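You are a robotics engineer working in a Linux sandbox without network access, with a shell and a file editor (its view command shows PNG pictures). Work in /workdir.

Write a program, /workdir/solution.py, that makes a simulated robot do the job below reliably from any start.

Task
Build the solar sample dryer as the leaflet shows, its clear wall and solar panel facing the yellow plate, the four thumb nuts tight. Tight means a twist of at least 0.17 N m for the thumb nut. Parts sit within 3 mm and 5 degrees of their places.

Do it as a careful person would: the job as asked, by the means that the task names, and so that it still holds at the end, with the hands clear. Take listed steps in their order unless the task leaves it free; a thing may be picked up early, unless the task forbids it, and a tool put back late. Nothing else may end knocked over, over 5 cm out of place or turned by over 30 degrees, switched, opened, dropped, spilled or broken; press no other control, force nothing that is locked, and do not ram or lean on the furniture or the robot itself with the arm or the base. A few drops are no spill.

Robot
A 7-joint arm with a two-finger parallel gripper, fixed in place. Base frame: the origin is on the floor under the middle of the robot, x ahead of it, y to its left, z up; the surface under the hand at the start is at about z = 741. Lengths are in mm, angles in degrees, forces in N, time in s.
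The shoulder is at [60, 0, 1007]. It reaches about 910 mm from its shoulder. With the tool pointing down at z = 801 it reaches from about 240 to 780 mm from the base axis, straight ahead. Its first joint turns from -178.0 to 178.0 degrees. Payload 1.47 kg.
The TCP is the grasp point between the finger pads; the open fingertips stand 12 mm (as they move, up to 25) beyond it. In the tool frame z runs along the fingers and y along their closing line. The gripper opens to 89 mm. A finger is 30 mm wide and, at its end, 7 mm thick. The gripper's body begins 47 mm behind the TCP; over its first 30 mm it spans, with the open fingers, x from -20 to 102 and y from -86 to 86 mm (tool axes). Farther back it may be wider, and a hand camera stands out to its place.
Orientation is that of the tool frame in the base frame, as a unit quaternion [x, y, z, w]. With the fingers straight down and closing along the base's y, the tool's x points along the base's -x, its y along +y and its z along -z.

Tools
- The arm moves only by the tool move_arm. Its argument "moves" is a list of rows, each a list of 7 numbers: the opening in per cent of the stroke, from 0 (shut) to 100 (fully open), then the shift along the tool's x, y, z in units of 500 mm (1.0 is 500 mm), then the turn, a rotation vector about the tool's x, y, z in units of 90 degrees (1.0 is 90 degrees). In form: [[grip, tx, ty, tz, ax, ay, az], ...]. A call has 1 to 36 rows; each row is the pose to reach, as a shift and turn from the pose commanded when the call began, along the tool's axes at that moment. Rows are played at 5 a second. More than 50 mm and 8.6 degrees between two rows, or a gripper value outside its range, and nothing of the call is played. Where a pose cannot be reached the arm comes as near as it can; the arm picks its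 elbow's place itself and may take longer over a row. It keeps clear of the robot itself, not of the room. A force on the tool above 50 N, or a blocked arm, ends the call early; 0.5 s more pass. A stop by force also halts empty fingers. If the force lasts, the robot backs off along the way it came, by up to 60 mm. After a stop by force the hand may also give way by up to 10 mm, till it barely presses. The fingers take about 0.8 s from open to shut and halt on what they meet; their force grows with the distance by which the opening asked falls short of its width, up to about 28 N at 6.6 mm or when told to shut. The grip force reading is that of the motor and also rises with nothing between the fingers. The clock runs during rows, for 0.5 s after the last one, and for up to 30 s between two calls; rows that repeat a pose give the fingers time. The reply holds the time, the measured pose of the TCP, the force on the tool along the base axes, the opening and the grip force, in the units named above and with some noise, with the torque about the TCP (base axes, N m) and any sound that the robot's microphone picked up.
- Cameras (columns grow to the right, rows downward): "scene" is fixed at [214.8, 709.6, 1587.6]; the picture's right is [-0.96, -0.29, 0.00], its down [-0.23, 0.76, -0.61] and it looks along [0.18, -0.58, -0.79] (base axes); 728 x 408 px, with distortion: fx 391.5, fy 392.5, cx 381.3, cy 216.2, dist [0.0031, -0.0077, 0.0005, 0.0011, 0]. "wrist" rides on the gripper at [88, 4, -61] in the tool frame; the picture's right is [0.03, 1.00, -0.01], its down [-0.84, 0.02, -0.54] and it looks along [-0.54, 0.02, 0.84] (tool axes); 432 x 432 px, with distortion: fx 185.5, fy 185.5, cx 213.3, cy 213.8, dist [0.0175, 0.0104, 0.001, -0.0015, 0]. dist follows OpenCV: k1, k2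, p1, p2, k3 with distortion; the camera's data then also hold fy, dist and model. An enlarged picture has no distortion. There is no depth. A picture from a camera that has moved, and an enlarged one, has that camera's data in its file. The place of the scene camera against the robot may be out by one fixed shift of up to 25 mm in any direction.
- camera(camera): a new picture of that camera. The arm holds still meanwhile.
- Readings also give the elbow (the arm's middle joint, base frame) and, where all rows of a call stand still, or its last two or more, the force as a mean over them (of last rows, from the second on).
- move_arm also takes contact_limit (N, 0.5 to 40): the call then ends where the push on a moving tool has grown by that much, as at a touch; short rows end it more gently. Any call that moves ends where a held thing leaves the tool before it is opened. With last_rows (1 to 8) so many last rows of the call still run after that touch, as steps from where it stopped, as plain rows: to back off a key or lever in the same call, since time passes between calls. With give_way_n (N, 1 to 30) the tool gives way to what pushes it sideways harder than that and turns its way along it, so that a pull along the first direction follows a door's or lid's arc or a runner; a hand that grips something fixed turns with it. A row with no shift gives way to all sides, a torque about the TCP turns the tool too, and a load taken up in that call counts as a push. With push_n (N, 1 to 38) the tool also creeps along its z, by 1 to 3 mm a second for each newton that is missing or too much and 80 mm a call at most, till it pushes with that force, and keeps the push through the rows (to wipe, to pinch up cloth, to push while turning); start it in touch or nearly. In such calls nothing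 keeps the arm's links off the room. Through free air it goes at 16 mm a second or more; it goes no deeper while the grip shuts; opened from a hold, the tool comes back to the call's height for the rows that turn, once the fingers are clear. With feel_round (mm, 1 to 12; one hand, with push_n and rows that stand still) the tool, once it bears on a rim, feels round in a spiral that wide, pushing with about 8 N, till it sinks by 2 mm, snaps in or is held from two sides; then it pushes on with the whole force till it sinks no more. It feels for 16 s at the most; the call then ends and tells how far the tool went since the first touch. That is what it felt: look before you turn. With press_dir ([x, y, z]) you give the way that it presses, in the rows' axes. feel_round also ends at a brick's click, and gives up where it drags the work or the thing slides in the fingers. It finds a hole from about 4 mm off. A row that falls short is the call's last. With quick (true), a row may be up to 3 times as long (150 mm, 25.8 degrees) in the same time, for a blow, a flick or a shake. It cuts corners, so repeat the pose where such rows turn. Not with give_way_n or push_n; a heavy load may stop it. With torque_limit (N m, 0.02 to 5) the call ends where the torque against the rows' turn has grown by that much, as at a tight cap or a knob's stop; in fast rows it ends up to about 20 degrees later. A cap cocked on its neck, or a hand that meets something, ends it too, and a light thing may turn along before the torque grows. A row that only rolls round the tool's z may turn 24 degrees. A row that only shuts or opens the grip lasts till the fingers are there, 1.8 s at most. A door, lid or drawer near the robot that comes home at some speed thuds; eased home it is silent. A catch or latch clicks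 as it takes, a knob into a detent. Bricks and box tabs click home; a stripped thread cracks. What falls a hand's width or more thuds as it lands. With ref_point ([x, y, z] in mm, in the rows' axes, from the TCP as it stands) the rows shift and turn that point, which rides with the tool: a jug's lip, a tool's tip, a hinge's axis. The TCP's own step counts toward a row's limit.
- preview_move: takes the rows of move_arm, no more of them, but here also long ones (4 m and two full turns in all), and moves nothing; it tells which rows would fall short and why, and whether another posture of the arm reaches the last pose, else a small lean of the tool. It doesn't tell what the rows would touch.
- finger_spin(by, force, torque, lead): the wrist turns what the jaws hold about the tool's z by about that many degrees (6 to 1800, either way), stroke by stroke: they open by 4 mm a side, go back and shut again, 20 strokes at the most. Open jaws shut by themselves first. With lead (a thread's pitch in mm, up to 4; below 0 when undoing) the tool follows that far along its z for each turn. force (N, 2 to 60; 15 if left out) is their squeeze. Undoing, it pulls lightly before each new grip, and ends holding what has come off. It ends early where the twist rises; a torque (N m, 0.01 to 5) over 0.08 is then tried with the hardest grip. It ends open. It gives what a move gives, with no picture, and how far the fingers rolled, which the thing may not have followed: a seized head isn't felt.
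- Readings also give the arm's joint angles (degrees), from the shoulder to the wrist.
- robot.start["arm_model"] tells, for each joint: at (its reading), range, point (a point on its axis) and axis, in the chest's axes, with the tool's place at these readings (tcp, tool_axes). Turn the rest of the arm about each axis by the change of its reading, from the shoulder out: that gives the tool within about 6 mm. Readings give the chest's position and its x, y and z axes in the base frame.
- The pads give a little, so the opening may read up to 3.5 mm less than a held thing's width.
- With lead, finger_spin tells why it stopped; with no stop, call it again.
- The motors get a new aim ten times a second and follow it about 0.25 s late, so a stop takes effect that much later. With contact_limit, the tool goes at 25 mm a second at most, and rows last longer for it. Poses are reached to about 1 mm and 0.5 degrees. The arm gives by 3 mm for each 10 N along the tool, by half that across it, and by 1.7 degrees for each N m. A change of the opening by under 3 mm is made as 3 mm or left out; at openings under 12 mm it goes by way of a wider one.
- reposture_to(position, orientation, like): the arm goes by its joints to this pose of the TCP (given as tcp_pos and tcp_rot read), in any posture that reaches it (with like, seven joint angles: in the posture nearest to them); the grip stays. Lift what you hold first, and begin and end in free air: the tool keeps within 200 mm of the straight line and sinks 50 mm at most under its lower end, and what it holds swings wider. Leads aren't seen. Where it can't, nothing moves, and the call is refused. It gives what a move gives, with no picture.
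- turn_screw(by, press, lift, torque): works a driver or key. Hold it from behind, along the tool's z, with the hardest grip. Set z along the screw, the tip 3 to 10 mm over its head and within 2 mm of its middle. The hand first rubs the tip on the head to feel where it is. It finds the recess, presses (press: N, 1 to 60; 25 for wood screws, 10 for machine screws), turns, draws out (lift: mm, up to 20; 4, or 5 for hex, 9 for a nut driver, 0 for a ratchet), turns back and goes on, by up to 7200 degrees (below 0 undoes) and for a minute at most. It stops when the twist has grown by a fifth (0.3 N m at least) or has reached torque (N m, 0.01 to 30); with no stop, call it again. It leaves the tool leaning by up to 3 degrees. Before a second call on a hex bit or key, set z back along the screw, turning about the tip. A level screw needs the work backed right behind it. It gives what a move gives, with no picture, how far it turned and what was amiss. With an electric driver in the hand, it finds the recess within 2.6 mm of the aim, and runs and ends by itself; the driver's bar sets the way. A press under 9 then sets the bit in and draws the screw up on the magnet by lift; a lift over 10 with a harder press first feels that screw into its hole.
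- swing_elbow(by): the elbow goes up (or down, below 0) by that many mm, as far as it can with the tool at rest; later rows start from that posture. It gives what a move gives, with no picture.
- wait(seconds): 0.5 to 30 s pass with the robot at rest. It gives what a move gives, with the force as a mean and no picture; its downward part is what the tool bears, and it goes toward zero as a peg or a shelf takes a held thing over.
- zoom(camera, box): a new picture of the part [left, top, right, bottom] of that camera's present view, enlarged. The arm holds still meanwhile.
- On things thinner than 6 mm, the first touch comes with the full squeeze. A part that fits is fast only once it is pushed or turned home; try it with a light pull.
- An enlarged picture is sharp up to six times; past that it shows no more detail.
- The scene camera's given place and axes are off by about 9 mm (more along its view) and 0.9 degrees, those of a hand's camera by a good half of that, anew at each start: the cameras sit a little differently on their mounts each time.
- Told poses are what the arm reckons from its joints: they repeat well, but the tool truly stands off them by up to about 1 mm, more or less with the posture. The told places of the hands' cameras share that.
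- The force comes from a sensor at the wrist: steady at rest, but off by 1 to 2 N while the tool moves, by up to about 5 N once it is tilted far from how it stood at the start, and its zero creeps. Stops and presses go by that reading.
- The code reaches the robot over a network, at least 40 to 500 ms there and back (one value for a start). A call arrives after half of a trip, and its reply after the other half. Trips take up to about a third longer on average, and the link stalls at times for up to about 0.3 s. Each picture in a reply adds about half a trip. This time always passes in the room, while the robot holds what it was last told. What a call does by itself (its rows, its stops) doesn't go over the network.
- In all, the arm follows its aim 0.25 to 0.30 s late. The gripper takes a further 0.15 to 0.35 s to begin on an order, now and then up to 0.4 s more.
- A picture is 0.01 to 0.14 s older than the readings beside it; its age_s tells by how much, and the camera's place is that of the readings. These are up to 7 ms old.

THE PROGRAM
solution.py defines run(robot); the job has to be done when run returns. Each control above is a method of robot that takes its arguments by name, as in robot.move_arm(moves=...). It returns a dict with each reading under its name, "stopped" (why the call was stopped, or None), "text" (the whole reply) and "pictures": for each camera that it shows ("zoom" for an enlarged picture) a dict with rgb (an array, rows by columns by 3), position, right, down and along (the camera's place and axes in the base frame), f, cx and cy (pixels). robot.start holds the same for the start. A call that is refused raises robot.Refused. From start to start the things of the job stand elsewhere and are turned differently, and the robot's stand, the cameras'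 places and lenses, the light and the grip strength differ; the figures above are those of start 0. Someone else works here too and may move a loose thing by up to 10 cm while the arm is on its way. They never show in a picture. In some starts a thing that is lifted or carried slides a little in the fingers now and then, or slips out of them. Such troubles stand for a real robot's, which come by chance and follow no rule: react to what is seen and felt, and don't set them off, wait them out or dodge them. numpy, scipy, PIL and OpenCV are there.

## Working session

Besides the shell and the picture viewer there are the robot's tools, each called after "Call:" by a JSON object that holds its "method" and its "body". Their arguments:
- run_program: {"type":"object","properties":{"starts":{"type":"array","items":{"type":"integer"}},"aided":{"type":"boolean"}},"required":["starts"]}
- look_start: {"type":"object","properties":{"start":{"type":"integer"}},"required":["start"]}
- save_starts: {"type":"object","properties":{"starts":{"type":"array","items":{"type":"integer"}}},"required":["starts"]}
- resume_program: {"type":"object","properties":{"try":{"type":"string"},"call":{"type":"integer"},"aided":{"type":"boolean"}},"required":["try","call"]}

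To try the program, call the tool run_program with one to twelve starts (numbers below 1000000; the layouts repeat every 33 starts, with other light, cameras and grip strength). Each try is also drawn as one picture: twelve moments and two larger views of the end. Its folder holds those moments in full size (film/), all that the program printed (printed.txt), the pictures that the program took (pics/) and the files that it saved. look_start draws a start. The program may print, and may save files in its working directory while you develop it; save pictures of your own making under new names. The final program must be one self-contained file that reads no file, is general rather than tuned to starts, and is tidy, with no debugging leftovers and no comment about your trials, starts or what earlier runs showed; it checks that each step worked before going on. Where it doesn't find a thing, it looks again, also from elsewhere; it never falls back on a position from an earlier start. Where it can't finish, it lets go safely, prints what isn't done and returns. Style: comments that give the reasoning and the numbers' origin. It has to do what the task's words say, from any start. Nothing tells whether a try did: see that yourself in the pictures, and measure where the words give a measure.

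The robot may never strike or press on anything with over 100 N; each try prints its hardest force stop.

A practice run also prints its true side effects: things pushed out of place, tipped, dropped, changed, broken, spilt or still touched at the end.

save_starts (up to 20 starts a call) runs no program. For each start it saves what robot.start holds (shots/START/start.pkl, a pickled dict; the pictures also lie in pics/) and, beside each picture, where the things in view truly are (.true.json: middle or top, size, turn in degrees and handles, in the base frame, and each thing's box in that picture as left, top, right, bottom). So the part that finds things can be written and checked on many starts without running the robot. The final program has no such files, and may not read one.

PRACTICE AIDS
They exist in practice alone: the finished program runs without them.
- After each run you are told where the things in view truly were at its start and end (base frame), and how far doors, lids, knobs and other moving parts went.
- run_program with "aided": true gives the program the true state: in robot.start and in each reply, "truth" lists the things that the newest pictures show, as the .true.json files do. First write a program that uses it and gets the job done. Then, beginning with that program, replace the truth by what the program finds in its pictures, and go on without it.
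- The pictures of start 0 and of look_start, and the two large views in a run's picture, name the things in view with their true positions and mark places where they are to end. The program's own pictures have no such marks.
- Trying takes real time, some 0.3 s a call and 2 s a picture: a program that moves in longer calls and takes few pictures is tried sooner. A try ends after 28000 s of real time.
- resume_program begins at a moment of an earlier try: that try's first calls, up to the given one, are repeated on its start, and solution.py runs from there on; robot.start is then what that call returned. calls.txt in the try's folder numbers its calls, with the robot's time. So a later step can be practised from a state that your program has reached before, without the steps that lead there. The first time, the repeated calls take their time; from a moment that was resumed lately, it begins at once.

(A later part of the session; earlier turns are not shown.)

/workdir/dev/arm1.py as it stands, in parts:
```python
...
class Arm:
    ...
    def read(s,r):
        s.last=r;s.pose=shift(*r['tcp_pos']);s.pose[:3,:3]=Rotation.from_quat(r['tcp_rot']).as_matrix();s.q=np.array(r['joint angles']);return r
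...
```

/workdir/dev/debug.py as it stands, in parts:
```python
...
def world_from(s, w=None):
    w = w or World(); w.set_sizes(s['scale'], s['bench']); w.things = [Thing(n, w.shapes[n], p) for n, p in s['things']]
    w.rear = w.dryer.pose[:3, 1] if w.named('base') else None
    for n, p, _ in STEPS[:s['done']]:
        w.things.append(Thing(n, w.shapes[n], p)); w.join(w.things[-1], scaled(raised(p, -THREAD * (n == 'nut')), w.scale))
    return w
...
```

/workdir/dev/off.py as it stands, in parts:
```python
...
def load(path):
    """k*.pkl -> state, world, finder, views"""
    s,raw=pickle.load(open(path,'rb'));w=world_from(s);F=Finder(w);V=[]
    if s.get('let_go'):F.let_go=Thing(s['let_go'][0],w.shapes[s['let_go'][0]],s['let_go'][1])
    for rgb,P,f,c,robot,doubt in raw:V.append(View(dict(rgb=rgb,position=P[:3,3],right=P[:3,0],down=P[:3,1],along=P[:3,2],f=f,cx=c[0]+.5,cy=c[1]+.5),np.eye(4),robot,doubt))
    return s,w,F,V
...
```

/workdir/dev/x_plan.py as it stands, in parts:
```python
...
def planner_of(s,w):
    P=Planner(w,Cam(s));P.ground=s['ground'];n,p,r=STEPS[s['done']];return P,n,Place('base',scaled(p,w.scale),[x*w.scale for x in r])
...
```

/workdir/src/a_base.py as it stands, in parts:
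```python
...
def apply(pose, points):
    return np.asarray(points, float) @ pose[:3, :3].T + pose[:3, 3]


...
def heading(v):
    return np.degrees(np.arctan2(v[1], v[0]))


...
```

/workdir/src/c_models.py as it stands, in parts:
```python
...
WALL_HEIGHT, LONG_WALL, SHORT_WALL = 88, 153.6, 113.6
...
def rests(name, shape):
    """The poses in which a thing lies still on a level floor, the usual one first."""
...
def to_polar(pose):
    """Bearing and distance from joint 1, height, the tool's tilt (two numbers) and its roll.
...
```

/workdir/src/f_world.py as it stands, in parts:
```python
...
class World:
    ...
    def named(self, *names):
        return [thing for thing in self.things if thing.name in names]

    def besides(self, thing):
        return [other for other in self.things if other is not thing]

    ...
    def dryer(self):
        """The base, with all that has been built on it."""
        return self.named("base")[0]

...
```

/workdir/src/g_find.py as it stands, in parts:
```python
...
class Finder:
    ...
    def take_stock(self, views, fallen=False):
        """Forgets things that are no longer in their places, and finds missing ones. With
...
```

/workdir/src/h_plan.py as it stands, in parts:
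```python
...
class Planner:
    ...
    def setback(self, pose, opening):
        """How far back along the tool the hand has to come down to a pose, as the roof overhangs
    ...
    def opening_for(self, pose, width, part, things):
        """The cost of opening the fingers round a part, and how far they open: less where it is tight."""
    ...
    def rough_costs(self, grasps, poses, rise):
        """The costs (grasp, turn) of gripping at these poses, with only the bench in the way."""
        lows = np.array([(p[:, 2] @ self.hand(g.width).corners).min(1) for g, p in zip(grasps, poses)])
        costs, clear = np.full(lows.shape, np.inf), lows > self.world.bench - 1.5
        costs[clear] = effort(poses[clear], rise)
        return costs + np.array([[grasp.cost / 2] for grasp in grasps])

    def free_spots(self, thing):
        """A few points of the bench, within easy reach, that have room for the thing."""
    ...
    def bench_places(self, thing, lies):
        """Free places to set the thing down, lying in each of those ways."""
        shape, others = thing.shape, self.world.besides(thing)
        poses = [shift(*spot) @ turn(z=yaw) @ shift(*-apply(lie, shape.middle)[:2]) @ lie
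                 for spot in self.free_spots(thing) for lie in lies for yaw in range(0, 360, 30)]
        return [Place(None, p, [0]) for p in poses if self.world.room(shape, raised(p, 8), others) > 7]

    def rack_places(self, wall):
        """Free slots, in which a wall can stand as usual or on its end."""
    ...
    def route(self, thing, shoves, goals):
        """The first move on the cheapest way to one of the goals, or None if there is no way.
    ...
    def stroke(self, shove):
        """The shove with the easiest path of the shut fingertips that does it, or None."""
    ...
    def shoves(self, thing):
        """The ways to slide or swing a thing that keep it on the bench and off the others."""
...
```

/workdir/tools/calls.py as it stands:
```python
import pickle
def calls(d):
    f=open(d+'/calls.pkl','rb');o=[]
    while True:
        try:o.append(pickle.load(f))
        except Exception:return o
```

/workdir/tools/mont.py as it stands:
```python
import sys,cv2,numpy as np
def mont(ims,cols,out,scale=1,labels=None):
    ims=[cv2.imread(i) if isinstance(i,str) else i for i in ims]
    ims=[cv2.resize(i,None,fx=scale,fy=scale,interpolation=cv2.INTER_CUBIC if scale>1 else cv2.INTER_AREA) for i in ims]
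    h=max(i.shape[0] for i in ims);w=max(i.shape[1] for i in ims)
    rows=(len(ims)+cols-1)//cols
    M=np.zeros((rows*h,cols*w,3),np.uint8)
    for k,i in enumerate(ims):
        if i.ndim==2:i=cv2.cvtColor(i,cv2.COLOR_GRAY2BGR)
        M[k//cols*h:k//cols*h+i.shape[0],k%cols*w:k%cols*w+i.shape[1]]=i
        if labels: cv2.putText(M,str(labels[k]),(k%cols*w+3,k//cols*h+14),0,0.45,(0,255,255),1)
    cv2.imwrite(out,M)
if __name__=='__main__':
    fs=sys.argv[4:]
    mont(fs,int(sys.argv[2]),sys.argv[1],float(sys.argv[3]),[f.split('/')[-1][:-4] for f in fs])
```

```bash
cd /workdir && cat src/j_job.py
```

```text
# The leaflet's steps: the part, its seat on the base, and the heights over the seat of the rims
# that it has to pass. A nut first comes to rest where the thread begins.
THREAD, PITCH = 5.8, 1
STEPS = [*[("post", shift(x, y, POCKET_FLOOR), [ROD_TOP - POCKET_FLOOR, DECK - POCKET_FLOOR])
           for x, y in RODS],
         ("black wall", shift(0, 65, DECK), [EAVES - DECK]),
         *[("louvred wall", shift(x, 0, DECK) @ turn(z=90), [EAVES - DECK]) for x in (-85, 85)],
         *[("screen", shift(z=z), [EAVES - z]) for z in (DECK, DECK + SCREEN_HEIGHT)],
         ("clear wall", shift(0, -65, DECK), [EAVES - DECK]),
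         ("roof", shift(z=EAVES), [ROD_TOP - EAVES]),
         *[("nut", shift(x, y, ROOF_TOP + THREAD), [ROD_TOP - ROOF_TOP - THREAD]) for x, y in RODS],
         ("fan", shift(z=ROOF_TOP), [14]),
         ("mast", shift(0, MAST_Y, ROOF_TOP), [20]),
         ("panel", shift(0, MAST_Y, ROOF_TOP + MAST_LENGTH - PANEL_BORE), [PANEL_BORE])]
# The rods have play in the roof, and the mast in its socket, so their tips are measured on their
# own: the shape, and its height over the seat of the part that goes onto it.
PINS = {"nut": ("rod", ROD_TOP - ROOF_TOP - THREAD), "panel": ("mast", PANEL_BORE - MAST_LENGTH)}
TIGHT = 0.28  # N m: the 0.17 asked for, with a margin for the sensor's drift


class Job(Scout):
    def __init__(self, robot):
        super().__init__(robot)
        self.planner = None
        self.carry, self.origin = None, None  # of the held part
        self.suspect = None  # a place where things may no longer be as they were seen
        self.way_out = []  # from under an overhang, for when a pick goes wrong
        self.to_do = list(STEPS)

    # ----- taking hold -----

    def look_closely(self, thing, tool):
        """Measures a thing from two places on the way down to its grasp."""
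        views = []
        for aside, height in ((45, 110), (0, 25)):
            self.hover(sidestep(thing.pose @ tool, aside), height)
            views.append(self.cameras.view("wrist", thing.skin, 18))
            before = thing.pose
            self.world.refit(thing, views, 10, 8)
            matches = [self.world.agreement(thing, [view]).match for view in views]
            log("look", thing.name, to_twist(inv(before) @ thing.pose).round(1), np.array(matches))  #DBG
            if matches[-1] < max(Finder.FOUND, 0.5 * matches[0]):
                show("gone " + thing.name, views, [thing])  #DBG
                self.finder.doubt(thing, before)
                raise Trouble(f"the {thing.name} is not where it was seen", thing.middle)
        show("pick " + thing.name, views[-1:], [thing])  #DBG
        if self.world.correct_to_twin(thing, views):
            raise Trouble(f"the {thing.name} lies the other way round")

    def reach_round(self, *way):
        """Brings the open fingers down round a part. Near the end they may touch the floor."""
        for poses in (way, way[len(way) // 2:]):  # a jerk of the arm can feel like a touch
            untouched = self.move(list(poses), contact_limit=6)
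            if gap(way[-1], self.arm.pose)[0] < (4 if untouched else 2.5):
                return
            log("met", to_twist(inv(way[-1]) @ self.arm.pose), self.arm.force, self.arm.reply["stopped"])  #DBG
        raise Trouble("the fingers met something", way[-1][:3, 3])

    def edge_in(self, thing, grip, play):
        """The way round a part that is nearly as wide as the fingers open: one finger goes down
        beside it first and pushes it into line, and then the other one swings down."""
        ways, stages = [], ((3, -15, 7), (3, -1, 7), (-1.5, -1, 7), (-2.5, -1, 0), (-2.5, 0, 0))
        for side in (-1, 1):
            tip = [0, side * STROKE / 2, fingertip(STROKE)]
            ways.append([grip @ shift(0, side * (y - play / 2), z) @ about(tip, turn(x=side * tilt))
                         for y, z, tilt in stages])
        return min(ways, key=lambda way: strain(way[1])**4 + min(
            9, self.planner.crowding(way[1], STROKE, self.world.besides(thing))))

    def pick(self, thing, carry):
        arm, play = self.arm, carry.openings[0] - carry.width
        arm.opening = carry.openings[0]
        self.look_closely(thing, carry.tool @ shift(z=-carry.setback))
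        grip = thing.pose @ carry.tool
        above = withdrawn(grip @ shift(z=-carry.setback), 25)
        self.way_out = [above] if carry.setback else []
        self.reach_round(*[above, grip] if play > 5 else self.edge_in(thing, grip, play))
        arm.set_opening(0)
        arm.rest()
        log("width", arm.width, carry.width, arm.force)  #DBG
        if not max(carry.width - 4.5, 0.5) < arm.width < carry.width + 1.5:  # the pads give by up to 3.5 mm
            arm.set_opening(carry.openings[0])
            raise Trouble(f"the fingers did not shut squarely on the {thing.name}", thing.middle)
        # The pads centre and align the part; along them it stays where it was.
        x, _, z = (inv(arm.pose) @ grip)[:3, 3]
        self.held, self.hold, self.held_width = thing, shift(x, 0, z) @ inv(carry.tool), arm.width
        self.carry, self.origin = carry, Place(None, thing.pose, [20])
        if 0.02 < abs(grip[2, 1]) < 0.15:  # leaning in its slot, a part would jam as it is drawn out
            foot = thing.skin[thing.skin[:, 2] < thing.skin[:, 2].min() + 16].mean(0)
            self.move([about(foot, turn_onto(grip[:3, 1], grip[:3, 1] * [1, 1, 0])) @ arm.aim])
        self.draw_out(raised(arm.aim @ shift(z=-carry.setback), 25))
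        self.way_out = []

    def draw_out(self, clear):
        """Lifts the held part gently to that tool pose. If it sticks even when wiggled, it is let go."""
        for size in (0.8, 1.5, 2.5, None):
            if self.move([clear], contact_limit=9):
                return
            log("caught", self.arm.force, self.arm.torque)  #DBG
            if size:
                self.move([shift(x, y, 1) @ self.arm.aim for x, y in circling(size)])
        part = self.held
        self.release()
        raise Trouble(f"the {part.name} is caught", part.middle)

    def release(self):
        self.part_with()
        self.arm.set_opening(self.carry.openings[1])
        self.arm.rest()
        self.arm.line(withdrawn(self.arm.aim, 25), 9)

    # ----- putting down -----

    def views_of(self, part, host):
        """Pictures of a part and its host's neighbourhood, on which the host is fitted anew."""
        points = part.skin
        if host:
            near = np.linalg.norm(host.skin[:, :2] - part.middle[:2], axis=1) < part.shape.radius + 40
            points = np.r_[points, host.skin[near]]
        views = [self.cameras.view(camera, points, 10) for camera in self.eyes]
        if part is self.held:
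            part.pose = self.arm.pose @ self.hold
        if host:
            before = host.pose  #DBG
            seen = self.world.refit(host, views, 4, 2)
            log("host", to_twist(inv(before) @ host.pose)[[0, 1, 2, 5]].round(1), np.array(seen[:2]))  #DBG
            if seen.match < Finder.EXPECTED:
                show("host gone", views, [part, host])  #DBG
                raise Trouble(f"the {host.name} is not where it was", host.middle)
        return views

    def sight(self, place):
        """Measures how the part lies in the fingers, where it may have slid, and where its host is."""
        part, world, arm = self.held, self.world, self.arm
        part.pose = arm.pose @ self.hold
        views = self.views_of(part, world.named(place.host)[0] if place.host else None)
        self.move([arm.aim])  # a fresh reading of the grip
        pads = part.pose @ inv(self.hold) @ shift(z=fingertip(arm.width) - 10)
        slides, swings = ticks(18, 1.5), ticks(14, np.degrees(1.6 / part.shape.radius))
        poses = variations(part.pose, pads, slides, [0], slides, [0], swings, [0])
        others = world.round_about(part)
        slid = best_of(part.shape, views, poses, part.pose, others, 1.5)
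        match, pose = likelier(part.shape, views, part.pose, slid, pads, (1, 0.3, 1, 0.3, 1.5, 0.3), others)
        log("hold", to_twist(inv(pads) @ pose @ inv(part.pose) @ pads).round(1), _S["fits"][0][0], _S["fits"][1][0], to_twist(inv(pads) @ _S["fits"][1][1] @ inv(part.pose) @ pads).round(1)[[0, 2, 4]])  #DBG
        self.hold, part.pose = self.hold @ inv(part.pose) @ pose, pose
        show("over " + part.name, views, [part] + world.named(place.host))  #DBG
        if match < Finder.EXPECTED:
            raise Trouble(f"the {part.name} lies askew in the fingers", part.middle)
        return views

    def pin_offset(self, seat, views):
        """How far the tip that the held part goes onto stands off its due place, in the base's axes."""
        if seat.host != "base" or self.held.name not in PINS:
            return np.zeros(2)
        (name, height), base = PINS[self.held.name], self.world.dryer
        pin, foot = self.world.shapes[name], shift(*seat.pose[:3, 3] + height * self.world.scale * UP)
        x, share, _ = fit_edges(pin, views, lambda x, _: base.pose @ foot @ from_twist(x),
                                (0.7, 0.7, 0.1, 1.5, 1.5, 1.5), self.held.boxes, (2, 1.2, 0.8, 0.5))
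        tip = pin.skin[:, 2].max() * UP
        log("pin", x, share); show("pin", views, [Thing(name, pin, base.pose @ foot @ from_twist(x))])  #DBG
        return apply(from_twist(x), tip)[:2] * (share > 0.2)

    def over(self, place, height):
        """The tool pose that holds the part so high over a place."""
        return raised(self.planner.where(place), height) @ inv(self.hold)

    def height_over(self, place):
        return (self.arm.pose @ self.hold - self.planner.where(place))[2] @ np.r_[self.held.shape.middle, 1]

    def descend(self, place):
        """Lowers the part until it touches. A stop takes 0.25 s, in which a fast hand would push
        the part through the fingers, so near the rims it goes by rows of 1.2 mm."""
        height, poses = self.height_over(place), []
        while height > -3:
            height -= max(1.2, min([30] + [height - rim - 3 for rim in [*place.rims, 0] if height > rim - 3]))
            poses.append(self.over(place, height))
        self.move(poses, contact_limit=3.5)
        log("down", to_twist(inv(self.planner.where(place)) @ self.arm.pose @ self.hold).round(1), self.arm.force)  #DBG

    def rub(self, place, size):
        """Presses lightly and circles. A post's foot is moved by tilting it, as its rod guides its top."""
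        pressed = self.over(place, self.height_over(place) - 1.2)
        tilting = self.held.name == "post" and self.height_over(place) < 20
        self.move([(about(pressed[:3, 3], turn(0.8 * x, 0.8 * y)) if tilting else shift(x, y)) @ pressed
                   for x, y in circling(size)])

    def put(self, place):
        """Sets the held part down at a place and lets go."""
        # Let go on the tip of its pin, or beside it, a part would fall off.
        delicate = self.held.name in PINS and place.host
        for count, retry in enumerate(((0, 0), (0, 0), (1.2, 0), (-1.2, 0), (0, 1.2), (0, -1.2))):
            self.travel(self.over(place, place.rims[0] + 25))
            offset = self.pin_offset(place, self.sight(place)) + retry
            aimed = place._replace(pose=shift(*offset) @ place.pose)
            self.move(straight(self.arm.aim, self.over(aimed, place.rims[0] + 12), 8))
            for size in (0.9, 1.2, 1.6, None):
                self.descend(aimed)
                height = self.height_over(place)
                if (size == 1.2 and 2.5 < height < 14) or (delicate and height < 2.5):
                    self.sight(place)  # it may have slid in the fingers
                if delicate and self.height_over(place) < -2.8:
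                    break  # nothing bears it
                # A nut stands only 3 mm higher on the rod's tip; a rub settles a doubtful case.
                if self.height_over(place) < (1.2 if delicate and size == 0.9 else 2.3 if place.host else 8):
                    self.move([raised(self.arm.aim, 0.5)])
                    return self.release()
                if size:
                    self.rub(aimed, size)
            # Deep in its guides it can be left to sink: it may have slid unseen, or the hand may touch.
            if (count or place.rims[-1] > 40) and self.height_over(place) < min(place.rims[0] - 8, 10):
                return self.release()
            self.draw_out(self.over(aimed, max(place.rims[0], self.height_over(place)) + 5))
        raise Trouble(f"the {self.held.name} does not go in", self.held.middle)

    def put_back(self):
        """Empties the hand: where the part came from, or else on whatever lies below it."""
        try:
            if self.held:
                self.put(self.origin)
        except Trouble:
            if self.held:
                self.arm.line(raised(self.arm.aim, self.world.bench - self.arm.aim[2, 3]), contact_limit=4)
                self.release()

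    def sits(self, part, seat):
        pose = self.planner.where(seat)
        if part.name == "nut":  # anywhere along the thread
            pose = raised(pose, np.clip(part.pose[2, 3] - pose[2, 3], -THREAD, 1))
        distance, angle = part.off(pose)
        log("sits", part.name, to_twist(inv(pose) @ part.pose).round(1), distance, angle)  #DBG
        return distance < 2.7 and angle < (10 if part.name == "nut" else 4)

    def look_at_placed(self, part, seat):
        # Seen edge-on, a wall doesn't show its height.
        self.hover(sidestep(self.arm.aim, 70 * part.name.endswith("wall")), 20)
        views = self.views_of(part, self.world.dryer)
        self.world.refit(part, views)
        seated, others = self.planner.where(seat), self.world.round_about(part)
        match, part.pose = likelier(part.shape, views, seated, part.pose, shift(*part.middle),
                                    (0.7, 0.7, 0.5, 1, 1, 1.5), others)
        self.align_scene_camera(*views)
        log("placed", _S["fits"][0][0], _S["fits"][1][0], np.array(part.off(_S["fits"][1][1]))); show("sits " + part.name, views, [part, self.world.dryer])  #DBG
        if match < Finder.EXPECTED:
            raise Trouble(f"the {part.name} does not show where it was let go", part.middle)

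    # ----- the nuts -----

    def grip_nut(self, pose):
        """Brings the open fingers round a nut on its rod, as upright as the arm can reach.
        Returns how far the tool leans."""
        world, bearing = self.world, bearing_of(pose[:3, 3])[0]
        options = [(lean, Grasp(turn(z=bearing), 24.4 * world.scale, 3.5, lean))
                   for lean in sorted(range(-20, 31, 5), key=abs)]
        nut = shift(*pose[:3, 3])
        lean, grasp = next(((lean, g) for lean, g in options if effort(nut @ g.tool, 10) < 0.8), options[-1])
        self.arm.opening = grasp.width + 15
        self.hover(nut @ grasp.tool, 20)
        self.reach_round(nut @ grasp.tool)
        return lean

    def run_down_leaning(self, axis):
        """finger_spin turns about the tool's axis. A leaning tool has to swing about the rod's."""
        arm, middle, opening = self.arm, self.arm.aim, self.arm.opening
        angles = [a for a in range(60, -61, -10) if strain(about(axis, turn(z=a)) @ middle) < 1]
        for _ in range(3000 // max(angles[0] - angles[-1], 30)):
            stroke = [about(axis, shift(z=PITCH * (a - angles[0]) / 360) @ turn(z=a)) @ middle
                      for a in angles]
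            arm.play(stroke[::-1])
            arm.set_opening(0)
            free = arm.play(stroke, quick=True, torque_limit=0.12)
            arm.set_opening(opening)
            if not free:
                break
            middle = raised(middle, PITCH * (angles[-1] - angles[0]) / 360)
        arm.play([middle])

    def tighten(self, pose):
        """Turns the nut at that pose until the wrist feels the twist that is asked for."""
        arm = self.arm
        if abs(self.grip_nut(pose)) > 0:
            self.run_down_leaning(pose[:3, 3])
        for _ in range(5):  # a call ends after about three of the six turns
            reply = arm.note(self.robot.finger_spin(by=1800, force=15, torque=TIGHT, lead=PITCH))
            log("spin", reply["stopped"], reply.get("fingers rolled"), arm.torque, [l for l in reply["text"].splitlines() if "sound" in l or "heard" in l])  #DBG
            if reply["stopped"]:
                break
        arm.aim = arm.pose
        arm.set_opening(arm.opening)
        arm.line(withdrawn(arm.aim, 20), 9)
        if "rose to the torque" not in (reply["stopped"] or ""):
            raise Trouble("a nut did not come tight", pose[:3, 3])

    def screw_down(self, nut, seat):
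        """Tightens a nut that rests on its rod, and returns its final seat."""
        self.tighten(raised(self.planner.where(seat), nut.pose[2, 3] - self.planner.where(seat)[2, 3]))
        seat = seat._replace(pose=raised(seat.pose, -THREAD * self.world.scale))
        nut.pose = self.planner.where(seat)
        self.look_at_placed(nut, seat)
        log("nut down", np.array(nut.off(self.planner.where(seat))))  #DBG
        if nut.off(self.planner.where(seat))[0] > 2.7:
            raise Trouble("a nut is tight but not down on the roof", nut.middle)
        return seat

    # ----- the whole job -----

    def fit_part(self, name, seat):
        """Does the next thing that a part needs, and tells whether it is now built in."""
        world, goal = self.world, self.planner.where(seat)
        parts = sorted(world.named(name), key=lambda part: (  # a fallen one may lie in the others' way
            abs(part.pose[2, 2]) > 0.98 and part.skin[:, 2].min() < world.bench + 8,
            np.linalg.norm(part.middle - goal[:3, 3])))
        part = parts[0]
        if part.off(goal)[0] > 10 or not self.sits(part, seat):
            part, move = next(((p, m) for p in parts if (m := self.planner.next_move(p, seat))), (part, None))
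            if move is None:
                self.finder.doubt(part, part.pose)
                raise Trouble(f"the {name} can't be got at", part.middle)
            self.planner.tried.append(move.path[0] if isinstance(move, Shove) else part.pose @ move.tool)
            if isinstance(move, Shove):
                self.shove(move)
                return False
            self.pick(part, move)
            self.put(move.place)
            if move.place.host != "base":
                return False
            self.look_at_placed(part, seat)
            if not self.sits(part, seat):
                raise Trouble(f"the {name} does not sit right", part.middle)
        world.join(part, (self.screw_down(part, seat) if name == "nut" else seat).pose)
        return True

    def make_room(self):
        """Sets aside a part that lies too near the base, and tells whether no more do."""
        order = [name for name, _, _ in STEPS]
        for part in self.world.named("screen", "nut", "fan", "mast", "panel"):
            earlier = self.world.named(*order[:order.index(part.name)])
            if len(self.planner.tried) < 6 and (move := self.planner.move_aside(part, earlier)):
                self.planner.tried.append(part.pose @ move.tool)
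                self.pick(part, move)
                self.put(move.place)
                return False
        return True

    def shove(self, shove):
        part, back = shove.thing, shift(z=-shove.setback)
        path = inv(part.pose) @ shove.path  # it rides with the part, so that a close look corrects it
        self.arm.opening = STROKE
        self.look_closely(part, path[0] @ back)
        self.arm.set_opening(0)
        self.hover(part.pose @ path[0] @ back, 20)
        self.way_out = [self.arm.aim] if shove.setback else []
        self.reach_round(part.pose @ path[0])
        self.move(list(part.pose @ path), contact_limit=10)
        log("shoved", part.name, self.arm.force, self.arm.reply["stopped"])  #DBG
        clear = shift(*shove.poses[-1][:3, :3] @ (6 * shove.back)) @ self.arm.aim
        self.move([clear, clear @ back], contact_limit=10)
        self.way_out = []
        self.world.things.remove(part)
        self.move(straight(self.arm.aim, eased(self.arm.aim, self.arm.aim[2, 3] + 100), 20))
        self.suspect = apply(shove.poses[-1], part.shape.middle)

    def retreat(self):
        """Empties the hand and takes it clear of the work."""
        self.put_back()
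        while self.way_out:
            self.arm.line(self.way_out.pop(), 9)
        self.arm.line(eased(self.arm.aim, self.world.bench + 200), 20)

    def persist(self, action, *needed):
        """Repeats an action until it is done, taking stock after each trouble."""
        last = "it took too many moves"
        for _ in range(20):
            checkpoint(self)  #DBG
            try:
                if self.suspect is not None and self.planner:
                    point, self.suspect = self.suspect, None
                    self.look_round(point)
                self.search(needed)
                self.raise_elbow()
                if action() is not False:
                    return
            except (Trouble, self.robot.Refused) as trouble:
                troubled(trouble)  #DBG
                print(f"Trying again, as {trouble}.")
                last, self.suspect = str(trouble), getattr(trouble, "where", None)
                self.retries += 1
                self.retreat()
        raise Hopeless(last)

    def build(self):
        world = self.world
        self.persist(self.calibrate_hand_camera)
        self.persist(self.survey)
        self.planner = Planner(world, self.cameras)
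        self.persist(self.calibrate_scene_camera, "base")
        self.persist(self.make_room, "base")
        self.follow_leaflet()

    def follow_leaflet(self):
        world = self.world
        while self.to_do:
            name, pose, rims = self.to_do[0]
            log("STEP", name)  #DBG
            seat = Place("base", scaled(pose, world.scale), [rim * world.scale for rim in rims])
            self.persist(lambda: self.fit_part(name, seat), name, "base")
            if name == "nut" and not world.wanted["nut"]:
                for x, y in RODS:  # tightening one nut may have eased another
                    nut = scaled(shift(x, y, ROOF_TOP), world.scale)
                    self.persist(lambda: self.tighten(world.dryer.pose @ nut), "base")
            self.to_do.pop(0)
            self.planner.tried.clear()
        self.hover(self.arm.aim, 80)
        # Upright, and a hand's length over the panel, the hand is well clear.
        self.travel(from_polar([to_polar(self.arm.aim)[0], 440, world.bench + 400, 0, 0, 0]))


def run(robot):
    robot = Recorder(robot)  #DBG
    job = Job(robot)
    resume(job)  #DBG
    try:
        job.build()
        print("The dryer is built and its four nuts are tight.")
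    except (Hopeless, Trouble, robot.Refused) as reason:
        left = ", ".join(name for name, _, _ in job.to_do) or "clearing the hand"
        print(f"Stopped, as {reason}. Not done: {left}.")
        with suppress(robot.Refused):
            job.retreat()
    print(" " * 3000)  #DBG
```

```bash
cd /workdir && python tools/mont.py v/m54.png 3 0.6 runs/035_start54/d025_round.jpg runs/035_start54/d026_round.jpg runs/035_start54/d027_pick_black_wall.jpg runs/035_start54/d034_round.jpg runs/035_start54/d045_pick_black_wall.jpg runs/035_start54/d080_round.jpg; python -c "
from PIL import Image; print(Image.open('v/m54.png').size)"
```

```text
(2622, 1036)
```

View /workdir/v/m54.png

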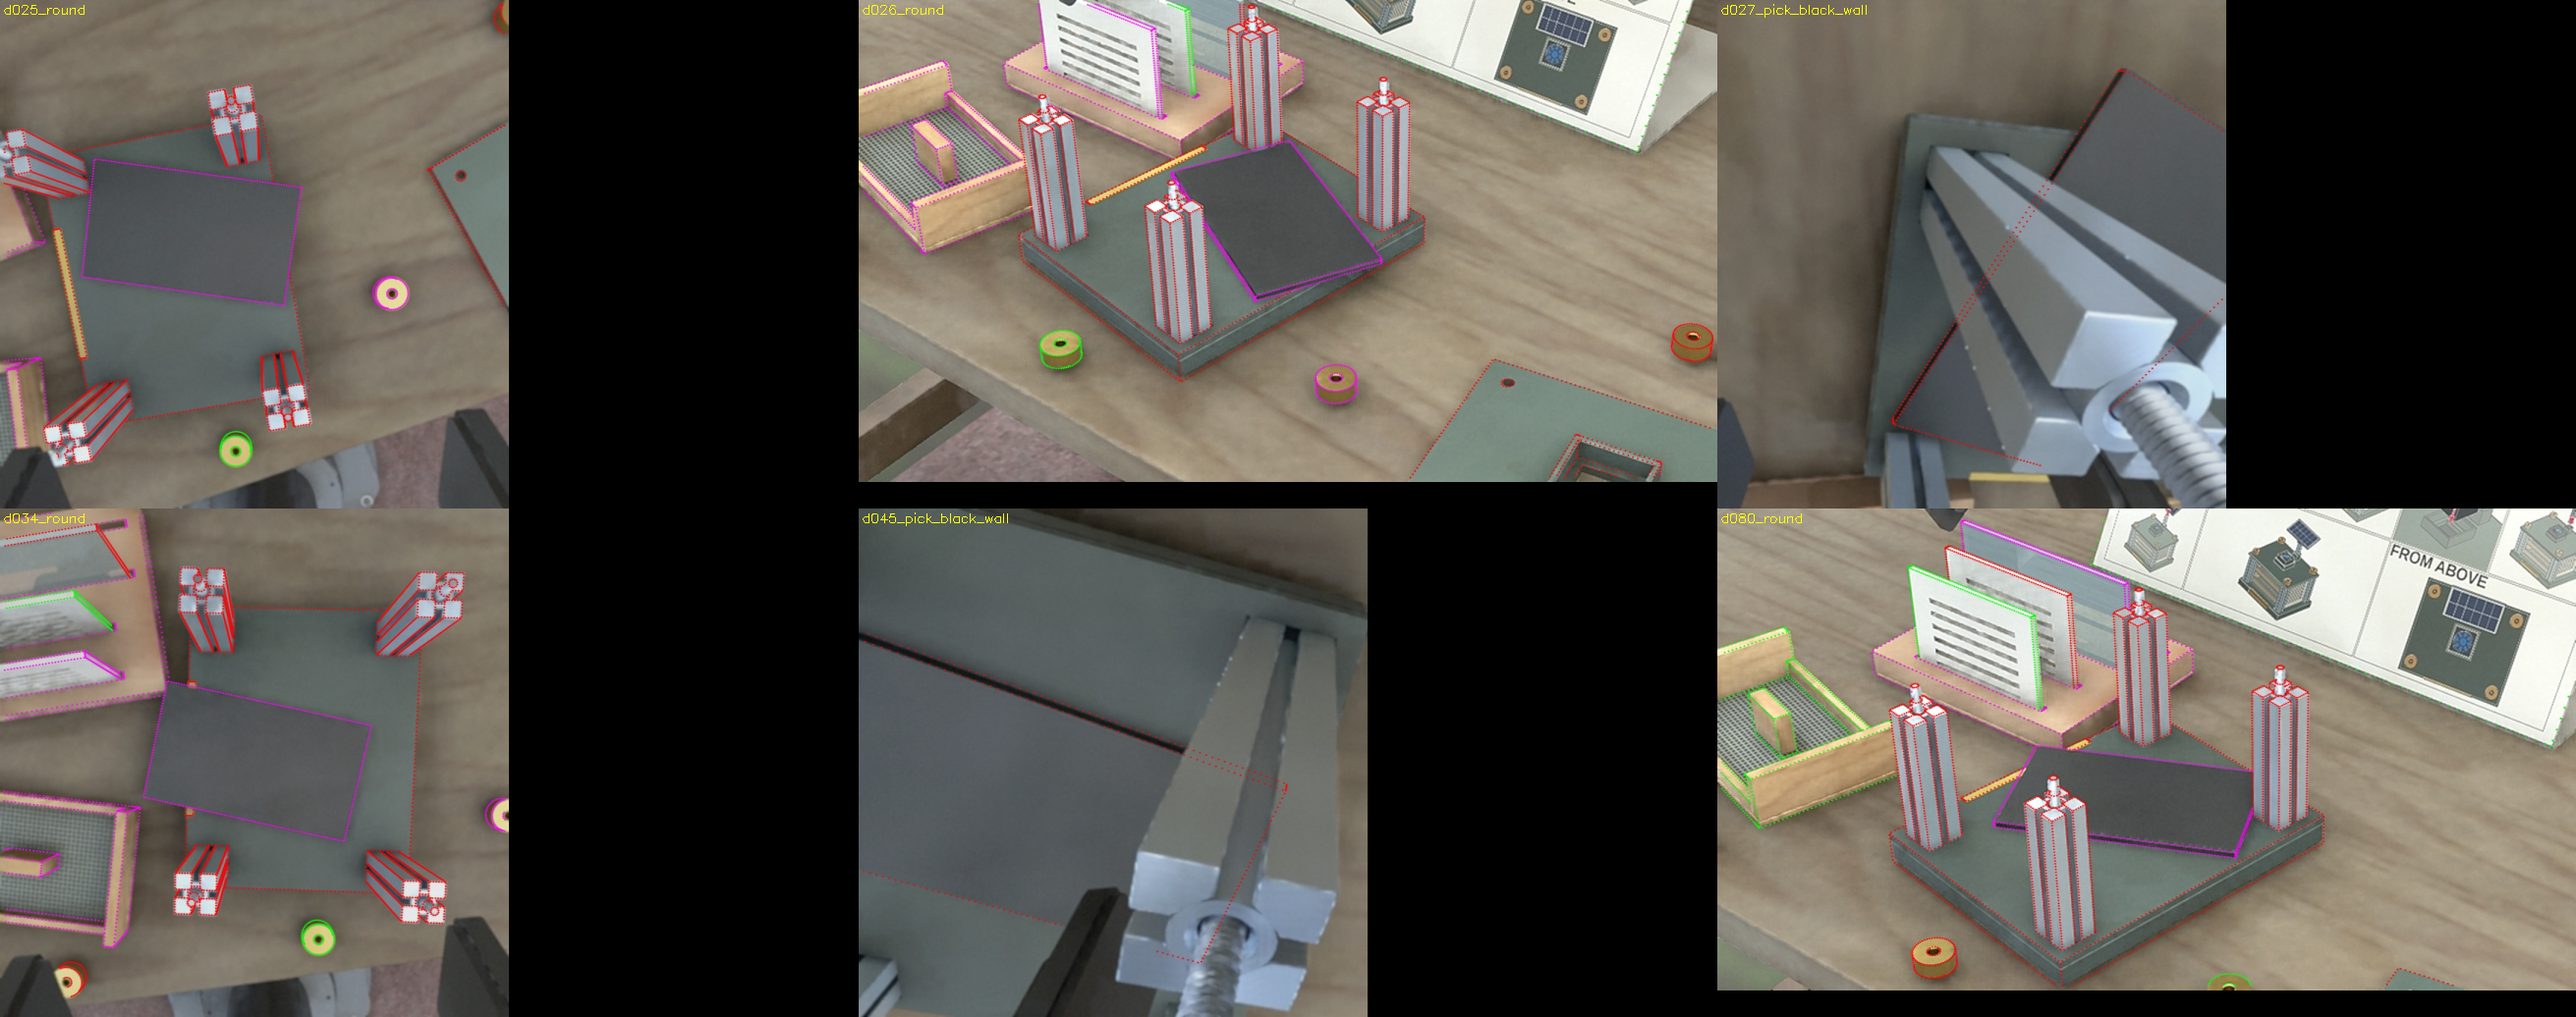

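```bash
cd /workdir && cat dev/x_plan.py; cat dev/off.py | head -50; grep -n "def hand" -A32 src/*.py | cut -d- -f3- | head -60
```

```text
exec(open('dev/off.py').read())
class Cam:
    def __init__(s,st):s.m=st['mount']@st['corr']['wrist']
    def hand(s,o):return hand_boxes(o,s.m)
def planner_of(s,w):
    P=Planner(w,Cam(s));P.ground=s['ground'];n,p,r=STEPS[s['done']];return P,n,Place('base',scaled(p,w.scale),[x*w.scale for x in r])
if __name__=='__main__':
  for k in sys.argv[1:]:
    s,w,F,V=load(glob.glob('runs/%s_start%s/k%s_*.pkl'%tuple(k.split(':')))[0]);F.take_stock(V,True)
    P,n,seat=planner_of(s,w)
    if n not in w.missing():
        s['things']=[(t.name,t.pose) for t in w.things];pickle.dump(s,open('data/c_%s.pkl'%k.replace(':','_'),'wb'))
        m=P.next_move(w.named(n)[-1],seat);print(k,type(m).__name__)
import glob,sys,pickle,time
sys.path.insert(0,'tools')
from mont import mont
from calls import calls
exec(compile(''.join(open(f).read() for f in sorted(glob.glob('src/*.py'))+['dev/debug.py']),'all','exec'))
NAMES={'grooved post':'post','drying screen':'screen','dryer roof':'roof','dryer fan':'fan','square mast':'mast','solar panel':'panel','thumb nut':'nut','dryer base':'base'}
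def load(path):
    """k*.pkl -> state, world, finder, views"""
    s,raw=pickle.load(open(path,'rb'));w=world_from(s);F=Finder(w);V=[]
    if s.get('let_go'):F.let_go=Thing(s['let_go'][0],w.shapes[s['let_go'][0]],s['let_go'][1])
    for rgb,P,f,c,robot,doubt in raw:V.append(View(dict(rgb=rgb,position=P[:3,3],right=P[:3,0],down=P[:3,1],along=P[:3,2],f=f,cx=c[0]+.5,cy=c[1]+.5),np.eye(4),robot,doubt))
    return s,w,F,V
import json
def view_of(d,call,s,camera='wrist',width=None):
    """The View of a run's zoom call, with the calibration of state s."""
    p=json.load(open(f'{d}/pics/{call:03d}_zoom.json'));p['rgb']=cv2.imread(f'{d}/pics/{call:03d}_zoom.png')[...,::-1].copy()
    camera='wrist' if p['rgb'].shape[0]==p['rgb'].shape[1] else 'scene';robot=[]
    if width is not None and camera=='wrist': robot=placed(camera_pose(p)@inv(s['mount']),hand_boxes(width,s['mount']@s['corr']['wrist']))
    v=View(p,s['corr'][camera],robot,0.15 if camera=='wrist' else 0.7);v.camera=camera;v.tool=camera_pose(p)@inv(s['mount']);return v
def zooms(d):
    N=sorted(int(p.split('/')[-1].split('_')[0]) for p in glob.glob(d+'/pics/*_zoom.json'))
    return list(zip(N,[float(l.split()[1]) for l in open(d+'/calls.txt') if 'zoom' in l]))
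src/c_models.py:118:def hand_boxes(opening, camera):
    """The hand in the tool's axes, the pads' four boxes first. camera: its pose on the tool."""
    tip, inner = fingertip(opening), opening / 2
    fingers = [(30, (inner, inner + 7), (tip - 38, tip - 2.5)),
               (25, (inner, inner + 7), (tip - 5, tip)),  # the corners are rounded
               (20, (inner + 2, inner + 13.5), (tip - 45, tip - 6.5)),  # a rib, measured by touch
               (24, (inner, inner + 22), (tip - 66, tip - 42)),  # the links, measured from pictures
               (20, (inner + 20, inner + 31), (tip - 66, tip - 53)),
               (20, (10, 54 + 0.39 * opening), (-92, tip - 62))]
    boxes = [box(x, (s * y[0], s * y[1]), z) for x, y, z in fingers for s in (-1, 1)]
    return boxes + [box(42, 104, (-80, -47)), box(76, 108, (-150, -80)), box(84, 84, (-250, -150)),
                    box((-66, -30), 50, (-140, -80)),  # the cable box on the back of the hand
                    box(30, 30, (-32, -1), camera), box((30, 95), 16, (-140, -85))]


def posture(poses):
    """Joint angles that reach a pose, or many, with the elbow straight up; and the wrist's place."""
    x, y, z, tcp = np.moveaxis(poses[..., :3, :], -1, 0)
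    fore = unit((tcp - SHOULDER) * [1, 1, 0])
    for _ in range(7):  # the wrist's place and the forearm's direction depend on each other
        aside = unit(fore - z * dot(fore, z)[..., None])
        wrist = tcp - SHOULDER - WRIST_BEHIND * z - WRIST_ASIDE * aside
        d = np.clip(np.linalg.norm(wrist, axis=-1), 100, UPPER_ARM + FOREARM - 0.01)
        bend = np.degrees(np.arccos((d * d - UPPER_ARM**2 - FOREARM**2) / (2 * UPPER_ARM * FOREARM)))
        lift = np.degrees(np.arccos((UPPER_ARM**2 + d * d - FOREARM**2) / (2 * UPPER_ARM * d)))
        j2, j4 = angle_between(wrist, UP) - lift - UPPER_CRANK, bend + UPPER_CRANK + FORE_CRANK
        out, slope = unit(wrist * [1, 1, 0]), np.radians(j2 + j4)[..., None]
        fore = unit(0.5 * fore + out * np.sin(slope) + UP * np.cos(slope))
    hinge, side = unit(np.cross(fore, z)), np.cross(UP, out)
    j5 = heading([dot(side, hinge), dot(np.cross(side, hinge), fore)])
    j7 = heading([dot(aside, x), -dot(aside, y)])
    return np.array([heading(wrist.T).T, j2, 0 * j2, j4, j5, angle_between(fore, z), j7]), SHOULDER + wrist


src/e_arm.py:140:    def hand(self, opening):
        return hand_boxes(opening, self.mount @ self.correction["wrist"])

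    def view(self, camera, points, margin=0.0):
        """An enlarged picture that holds the points, and `margin` mm round them, as far as it can."""
        lens, arm = self.lenses[camera], self.arm
        pose = arm.pose @ self.mount if camera == "wrist" else camera_pose(lens)
        local = apply(inv(pose @ self.correction[camera]), np.atleast_2d(points))
        depth, size = np.maximum(local[:, 2:], 20), np.array(lens["rgb"].shape[1::-1])
        centre = np.array([lens["cx"], lens["cy"]])
        low = np.clip(centre + lens["f"] * ((local[:, :2] - margin) / depth).min(0), 0, size)
        high = np.clip(centre + lens["f"] * ((local[:, :2] + margin) / depth).max(0), 0, size)
        half = size / 2 * np.clip(((high - low) / size).max(), 1 / 6, 0.99)  # sharp up to six times
        middle = np.clip((low + high) / 2, half + 0.1, size - half - 0.1)
        reply = self.robot.zoom(camera=camera, box=np.r_[middle - half, middle + half].tolist())
        note_truth(reply)  #DBG
        picture, tool = reply["pictures"]["zoom"], arm.pose
        if camera == "wrist":
            # The camera's pose is told with more digits than the tool's; rounding averages out.
            self.mounts.append(inv(arm.pose) @ camera_pose(picture))
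            first = self.mounts[0]
            self.mount = first @ from_twist(np.mean([to_twist(inv(first) @ m) for m in self.mounts[:40]], 0))
            tool = arm.pose = camera_pose(picture) @ inv(self.mount)
        robot = placed(tool, self.hand(arm.width)) + (arm.link_boxes() if camera == "scene" else [])
        # The scene camera sees the hand's true place, which is up to a millimetre off the told one.
        return View(picture, self.correction[camera], robot, 0.15 if camera == "wrist" else 1.0)
```

```bash
cd /workdir && cat > dev/x_deck.py <<'EOF'
__name__='x'
exec(open('dev/x_plan.py').read())
k=sys.argv[1]
s,w,F,V=load(glob.glob('runs/%s_start%s/k%s_*.pkl'%tuple(k.split(':')))[0]);F.take_stock(V,True)
P,n,seat=planner_of(s,w)
s['things']=[(t.name,t.pose) for t in w.things];pickle.dump(s,open('data/c_%s.pkl'%k.replace(':','_'),'wb'))
t=w.named(n)[-1];B=inv(w.dryer.pose)
print('scale',w.scale,'base',w.dryer.pose[:3,3].round(),heading(w.dryer.pose[:3,0]),'wall in base',apply(B,t.middle).round(),heading((B@t.pose)[:3,0]))
p0=t.pose
for sh in P.shoves(t):
    st=P.stroke(sh)
    t.pose=sh.poses[-1]
    r=P.route(t,[],[seat])
    print(apply(B,t.middle).round(),round(heading((B@t.pose)[:3,0])),'stroke',st is not None,'route',r is not None)
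    t.pose=p0
EOF
time python dev/x_deck.py 035:54:03 2>&1 | cut -c1-200 | tail -40
```

```text
   0.0 found black wall [(array([514., 175., 758.]), 91, array([0.55, 5.7 ]))]
scale 0.9757720019282001 base [482. 181. 735.] -159.5996385512459 wall in base [-28.  17.  24.] 71.7943925961945
[-17.  50.  24.] 72 stroke False route False
[-3. 93. 24.] 72 stroke False route False
[ 5.  6. 24.] 72 stroke False route False
[ 6. 24. 24.] 72 stroke True route False
[-2. 40. 24.] 72 stroke True route False
real	0m29.806s
user	0m31.823s
sys	0m0.379s
```

```bash
cd /workdir && cat > dev/x_deck2.py <<'EOF'
__name__='x'
exec(open('dev/x_plan.py').read())
s=pickle.load(open('data/c_035_54_03.pkl','rb'));w=world_from(s)
P,n,seat=planner_of(s,w)
t=w.named(n)[-1];B=inv(w.dryer.pose)
print([(x.name,apply(B,x.middle).round()) for x in w.things])
print('WALL',WALL_HEIGHT*w.scale,LONG_WALL*w.scale, 'robot in base',apply(B,np.zeros(3)).round())
sh=P.shoves(t)[1];t.pose=sh.poses[-1]
grasps,tools=P.grasps(t);c=P.rough_costs(grasps,t.pose@tools,25);others=w.besides(t)
print('finite',np.isfinite(c).sum())
ok=0
for g,k in zip(*np.nonzero(np.isfinite(c))):
    tool=t.pose@tools[g,k];cost,op=P.opening_for(tool,grasps[g].width,t,others)
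    if np.isfinite(cost):
        ok+=1;print(g,k,apply(B,tool[:3,3]).round(),to_polar(tool).round(),round(cost,1),P.setback(tool,op))
print('places',len(P.bench_places(t,rests(t.name,t.shape))),[sp.round() for sp in P.free_spots(t)],len(P.rack_places(t)))
EOF
time python dev/x_deck2.py 2>&1 | cut -c1-1200 | tail -50
```

```text
172 2 [  9. 131.  38.] [  7. 462. 772. -10.   1.  95.] 0.2 0
173 2 [ 10. 132.  37.] [  7. 461. 772.  10.   2.  94.] 0.0 0
175 2 [ 10. 133.  39.] [  7. 461. 774.  20.   3.  94.] 0.0 0
177 2 [ 10. 133.  40.] [  6. 461. 774.  28.   3.  94.] 0.0 0
179 2 [ 10. 134.  40.] [  6. 461. 775.  35.   4.  94.] 0.0 0
181 2 [ 11. 134.  41.] [  6. 461. 775.  45.   4.  94.] 0.2 0
184 2 [ 10. 131.  36.] [  7. 462. 770.  -0.   1. -85.] 0.0 0
185 2 [ 10. 132.  37.] [  7. 461. 772.  10.   2. -86.] 0.0 0
186 2 [  9. 131.  38.] [  7. 462. 772. -10.   1. -85.] 0.2 0
187 2 [ 10. 133.  39.] [  7. 461. 774.  20.   3. -86.] 0.0 0
189 2 [ 10. 133.  40.] [  6. 461. 774.  28.   3. -86.] 0.0 0
191 2 [ 10. 134.  40.] [  6. 461. 775.  35.   4. -86.] 0.0 0
193 2 [ 11. 134.  41.] [  6. 461. 775.  45.   4. -86.] 0.0 0
194 2 [ 11. 135.  40.] [  6. 461. 775.  55.   5. -87.] 0.0 0
195 2 [ 17. 153.  31.] [  4. 460. 765.   0.   1.  92.] 0.1 0
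196 2 [ 16. 152.  32.] [  4. 460. 767. -10.   1.  92.] 0.1 0
197 2 [ 17. 153.  32.] [  4. 460. 767.  10.   2.  92.] 0.1 0
198 2 [ 16. 151.  34.] [  4. 460. 769. -20.   1.  92.] 0.1 0
199 2 [ 17. 154.  34.] [  4. 460. 769.  20.   2.  91.] 0.1 0
201 2 [ 17. 155.  35.] [  4. 460. 769.  28.   2.  91.] 0.1 0
203 2 [ 17. 155.  35.] [  4. 460. 770.  35.   2.  91.] 0.1 0
207 2 [ 17. 153.  31.] [  4. 460. 765.   0.   1. -88.] 0.1 0
208 2 [ 17. 153.  32.] [  4. 460. 767.  10.   2. -88.] 0.1 0
209 2 [ 16. 152.  32.] [  4. 460. 767. -10.   1. -88.] 0.1 0
210 2 [ 17. 154.  34.] [  4. 460. 769.  20.   2. -89.] 0.1 0
211 2 [ 16. 151.  34.] [  4. 460. 769. -20.   1. -88.] 0.1 0
212 2 [ 17. 155.  35.] [  4. 460. 769.  28.   2. -89.] 0.1 0
214 2 [ 17. 155.  35.] [  4. 460. 770.  35.   2. -89.] 0.1 0
215 2 [ 17. 155.  36.] [  4. 460. 770.  45.   2. -89.] 0.1 0
216 2 [ 18. 156.  35.] [  4. 460. 770.  55.   2. -89.] 0.1 0
217 2 [ 17. 153.  36.] [  4. 460. 770.   0.   1.  92.] 0.0 0
218 2 [ 16. 152.  37.] [  4. 460. 772. -10.   1.  92.] 0.0 0
219 2 [ 17. 153.  37.] [  4. 460. 772.  10.   2.  92.] 0.0 0
220 2 [ 16. 151.  39.] [  4. 460. 774. -20.   1.  92.] 0.0 0
221 2 [ 17. 154.  39.] [  4. 460. 774.  20.   2.  91.] 0.0 0
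222 2 [ 16. 151.  40.] [  4. 460. 774. -28.   0.  92.] 1.4 0
223 2 [ 17. 155.  40.] [  4. 460. 774.  28.   2.  91.] 0.0 0
225 2 [ 17. 155.  40.] [  4. 460. 775.  35.   2.  91.] 0.0 0
227 2 [ 18. 155.  41.] [  4. 460. 775.  45.   2.  91.] 0.3 0
230 2 [ 17. 153.  36.] [  4. 460. 770.   0.   1. -88.] 0.0 0
231 2 [ 17. 153.  37.] [  4. 460. 772.  10.   2. -88.] 0.0 0
232 2 [ 16. 152.  37.] [  4. 460. 772. -10.   1. -88.] 0.0 0
233 2 [ 17. 154.  39.] [  4. 460. 774.  20.   2. -89.] 0.0 0
234 2 [ 16. 151.  39.] [  4. 460. 774. -20.   1. -88.] 0.0 0
235 2 [ 17. 155.  40.] [  4. 460. 774.  28.   2. -89.] 0.0 0
236 2 [ 16. 151.  40.] [  4. 460. 774. -28.   0. -88.] 1.4 0
237 2 [ 17. 155.  40.] [  4. 460. 775.  35.   2. -89.] 0.0 0
238 2 [ 18. 155.  41.] [  4. 460. 775.  45.   2. -89.] 0.0 0
239 2 [ 18. 156.  40.] [  4. 460. 775.  55.   2. -89.] 0.0 0
places 14 [array([664.,  85., 735.]), array([365., 528., 735.]), array([575.,  72., 735.]), array([459., -28., 735.])] 2
real	0m9.827s
user	0m8.291s
sys	0m1.662s
```

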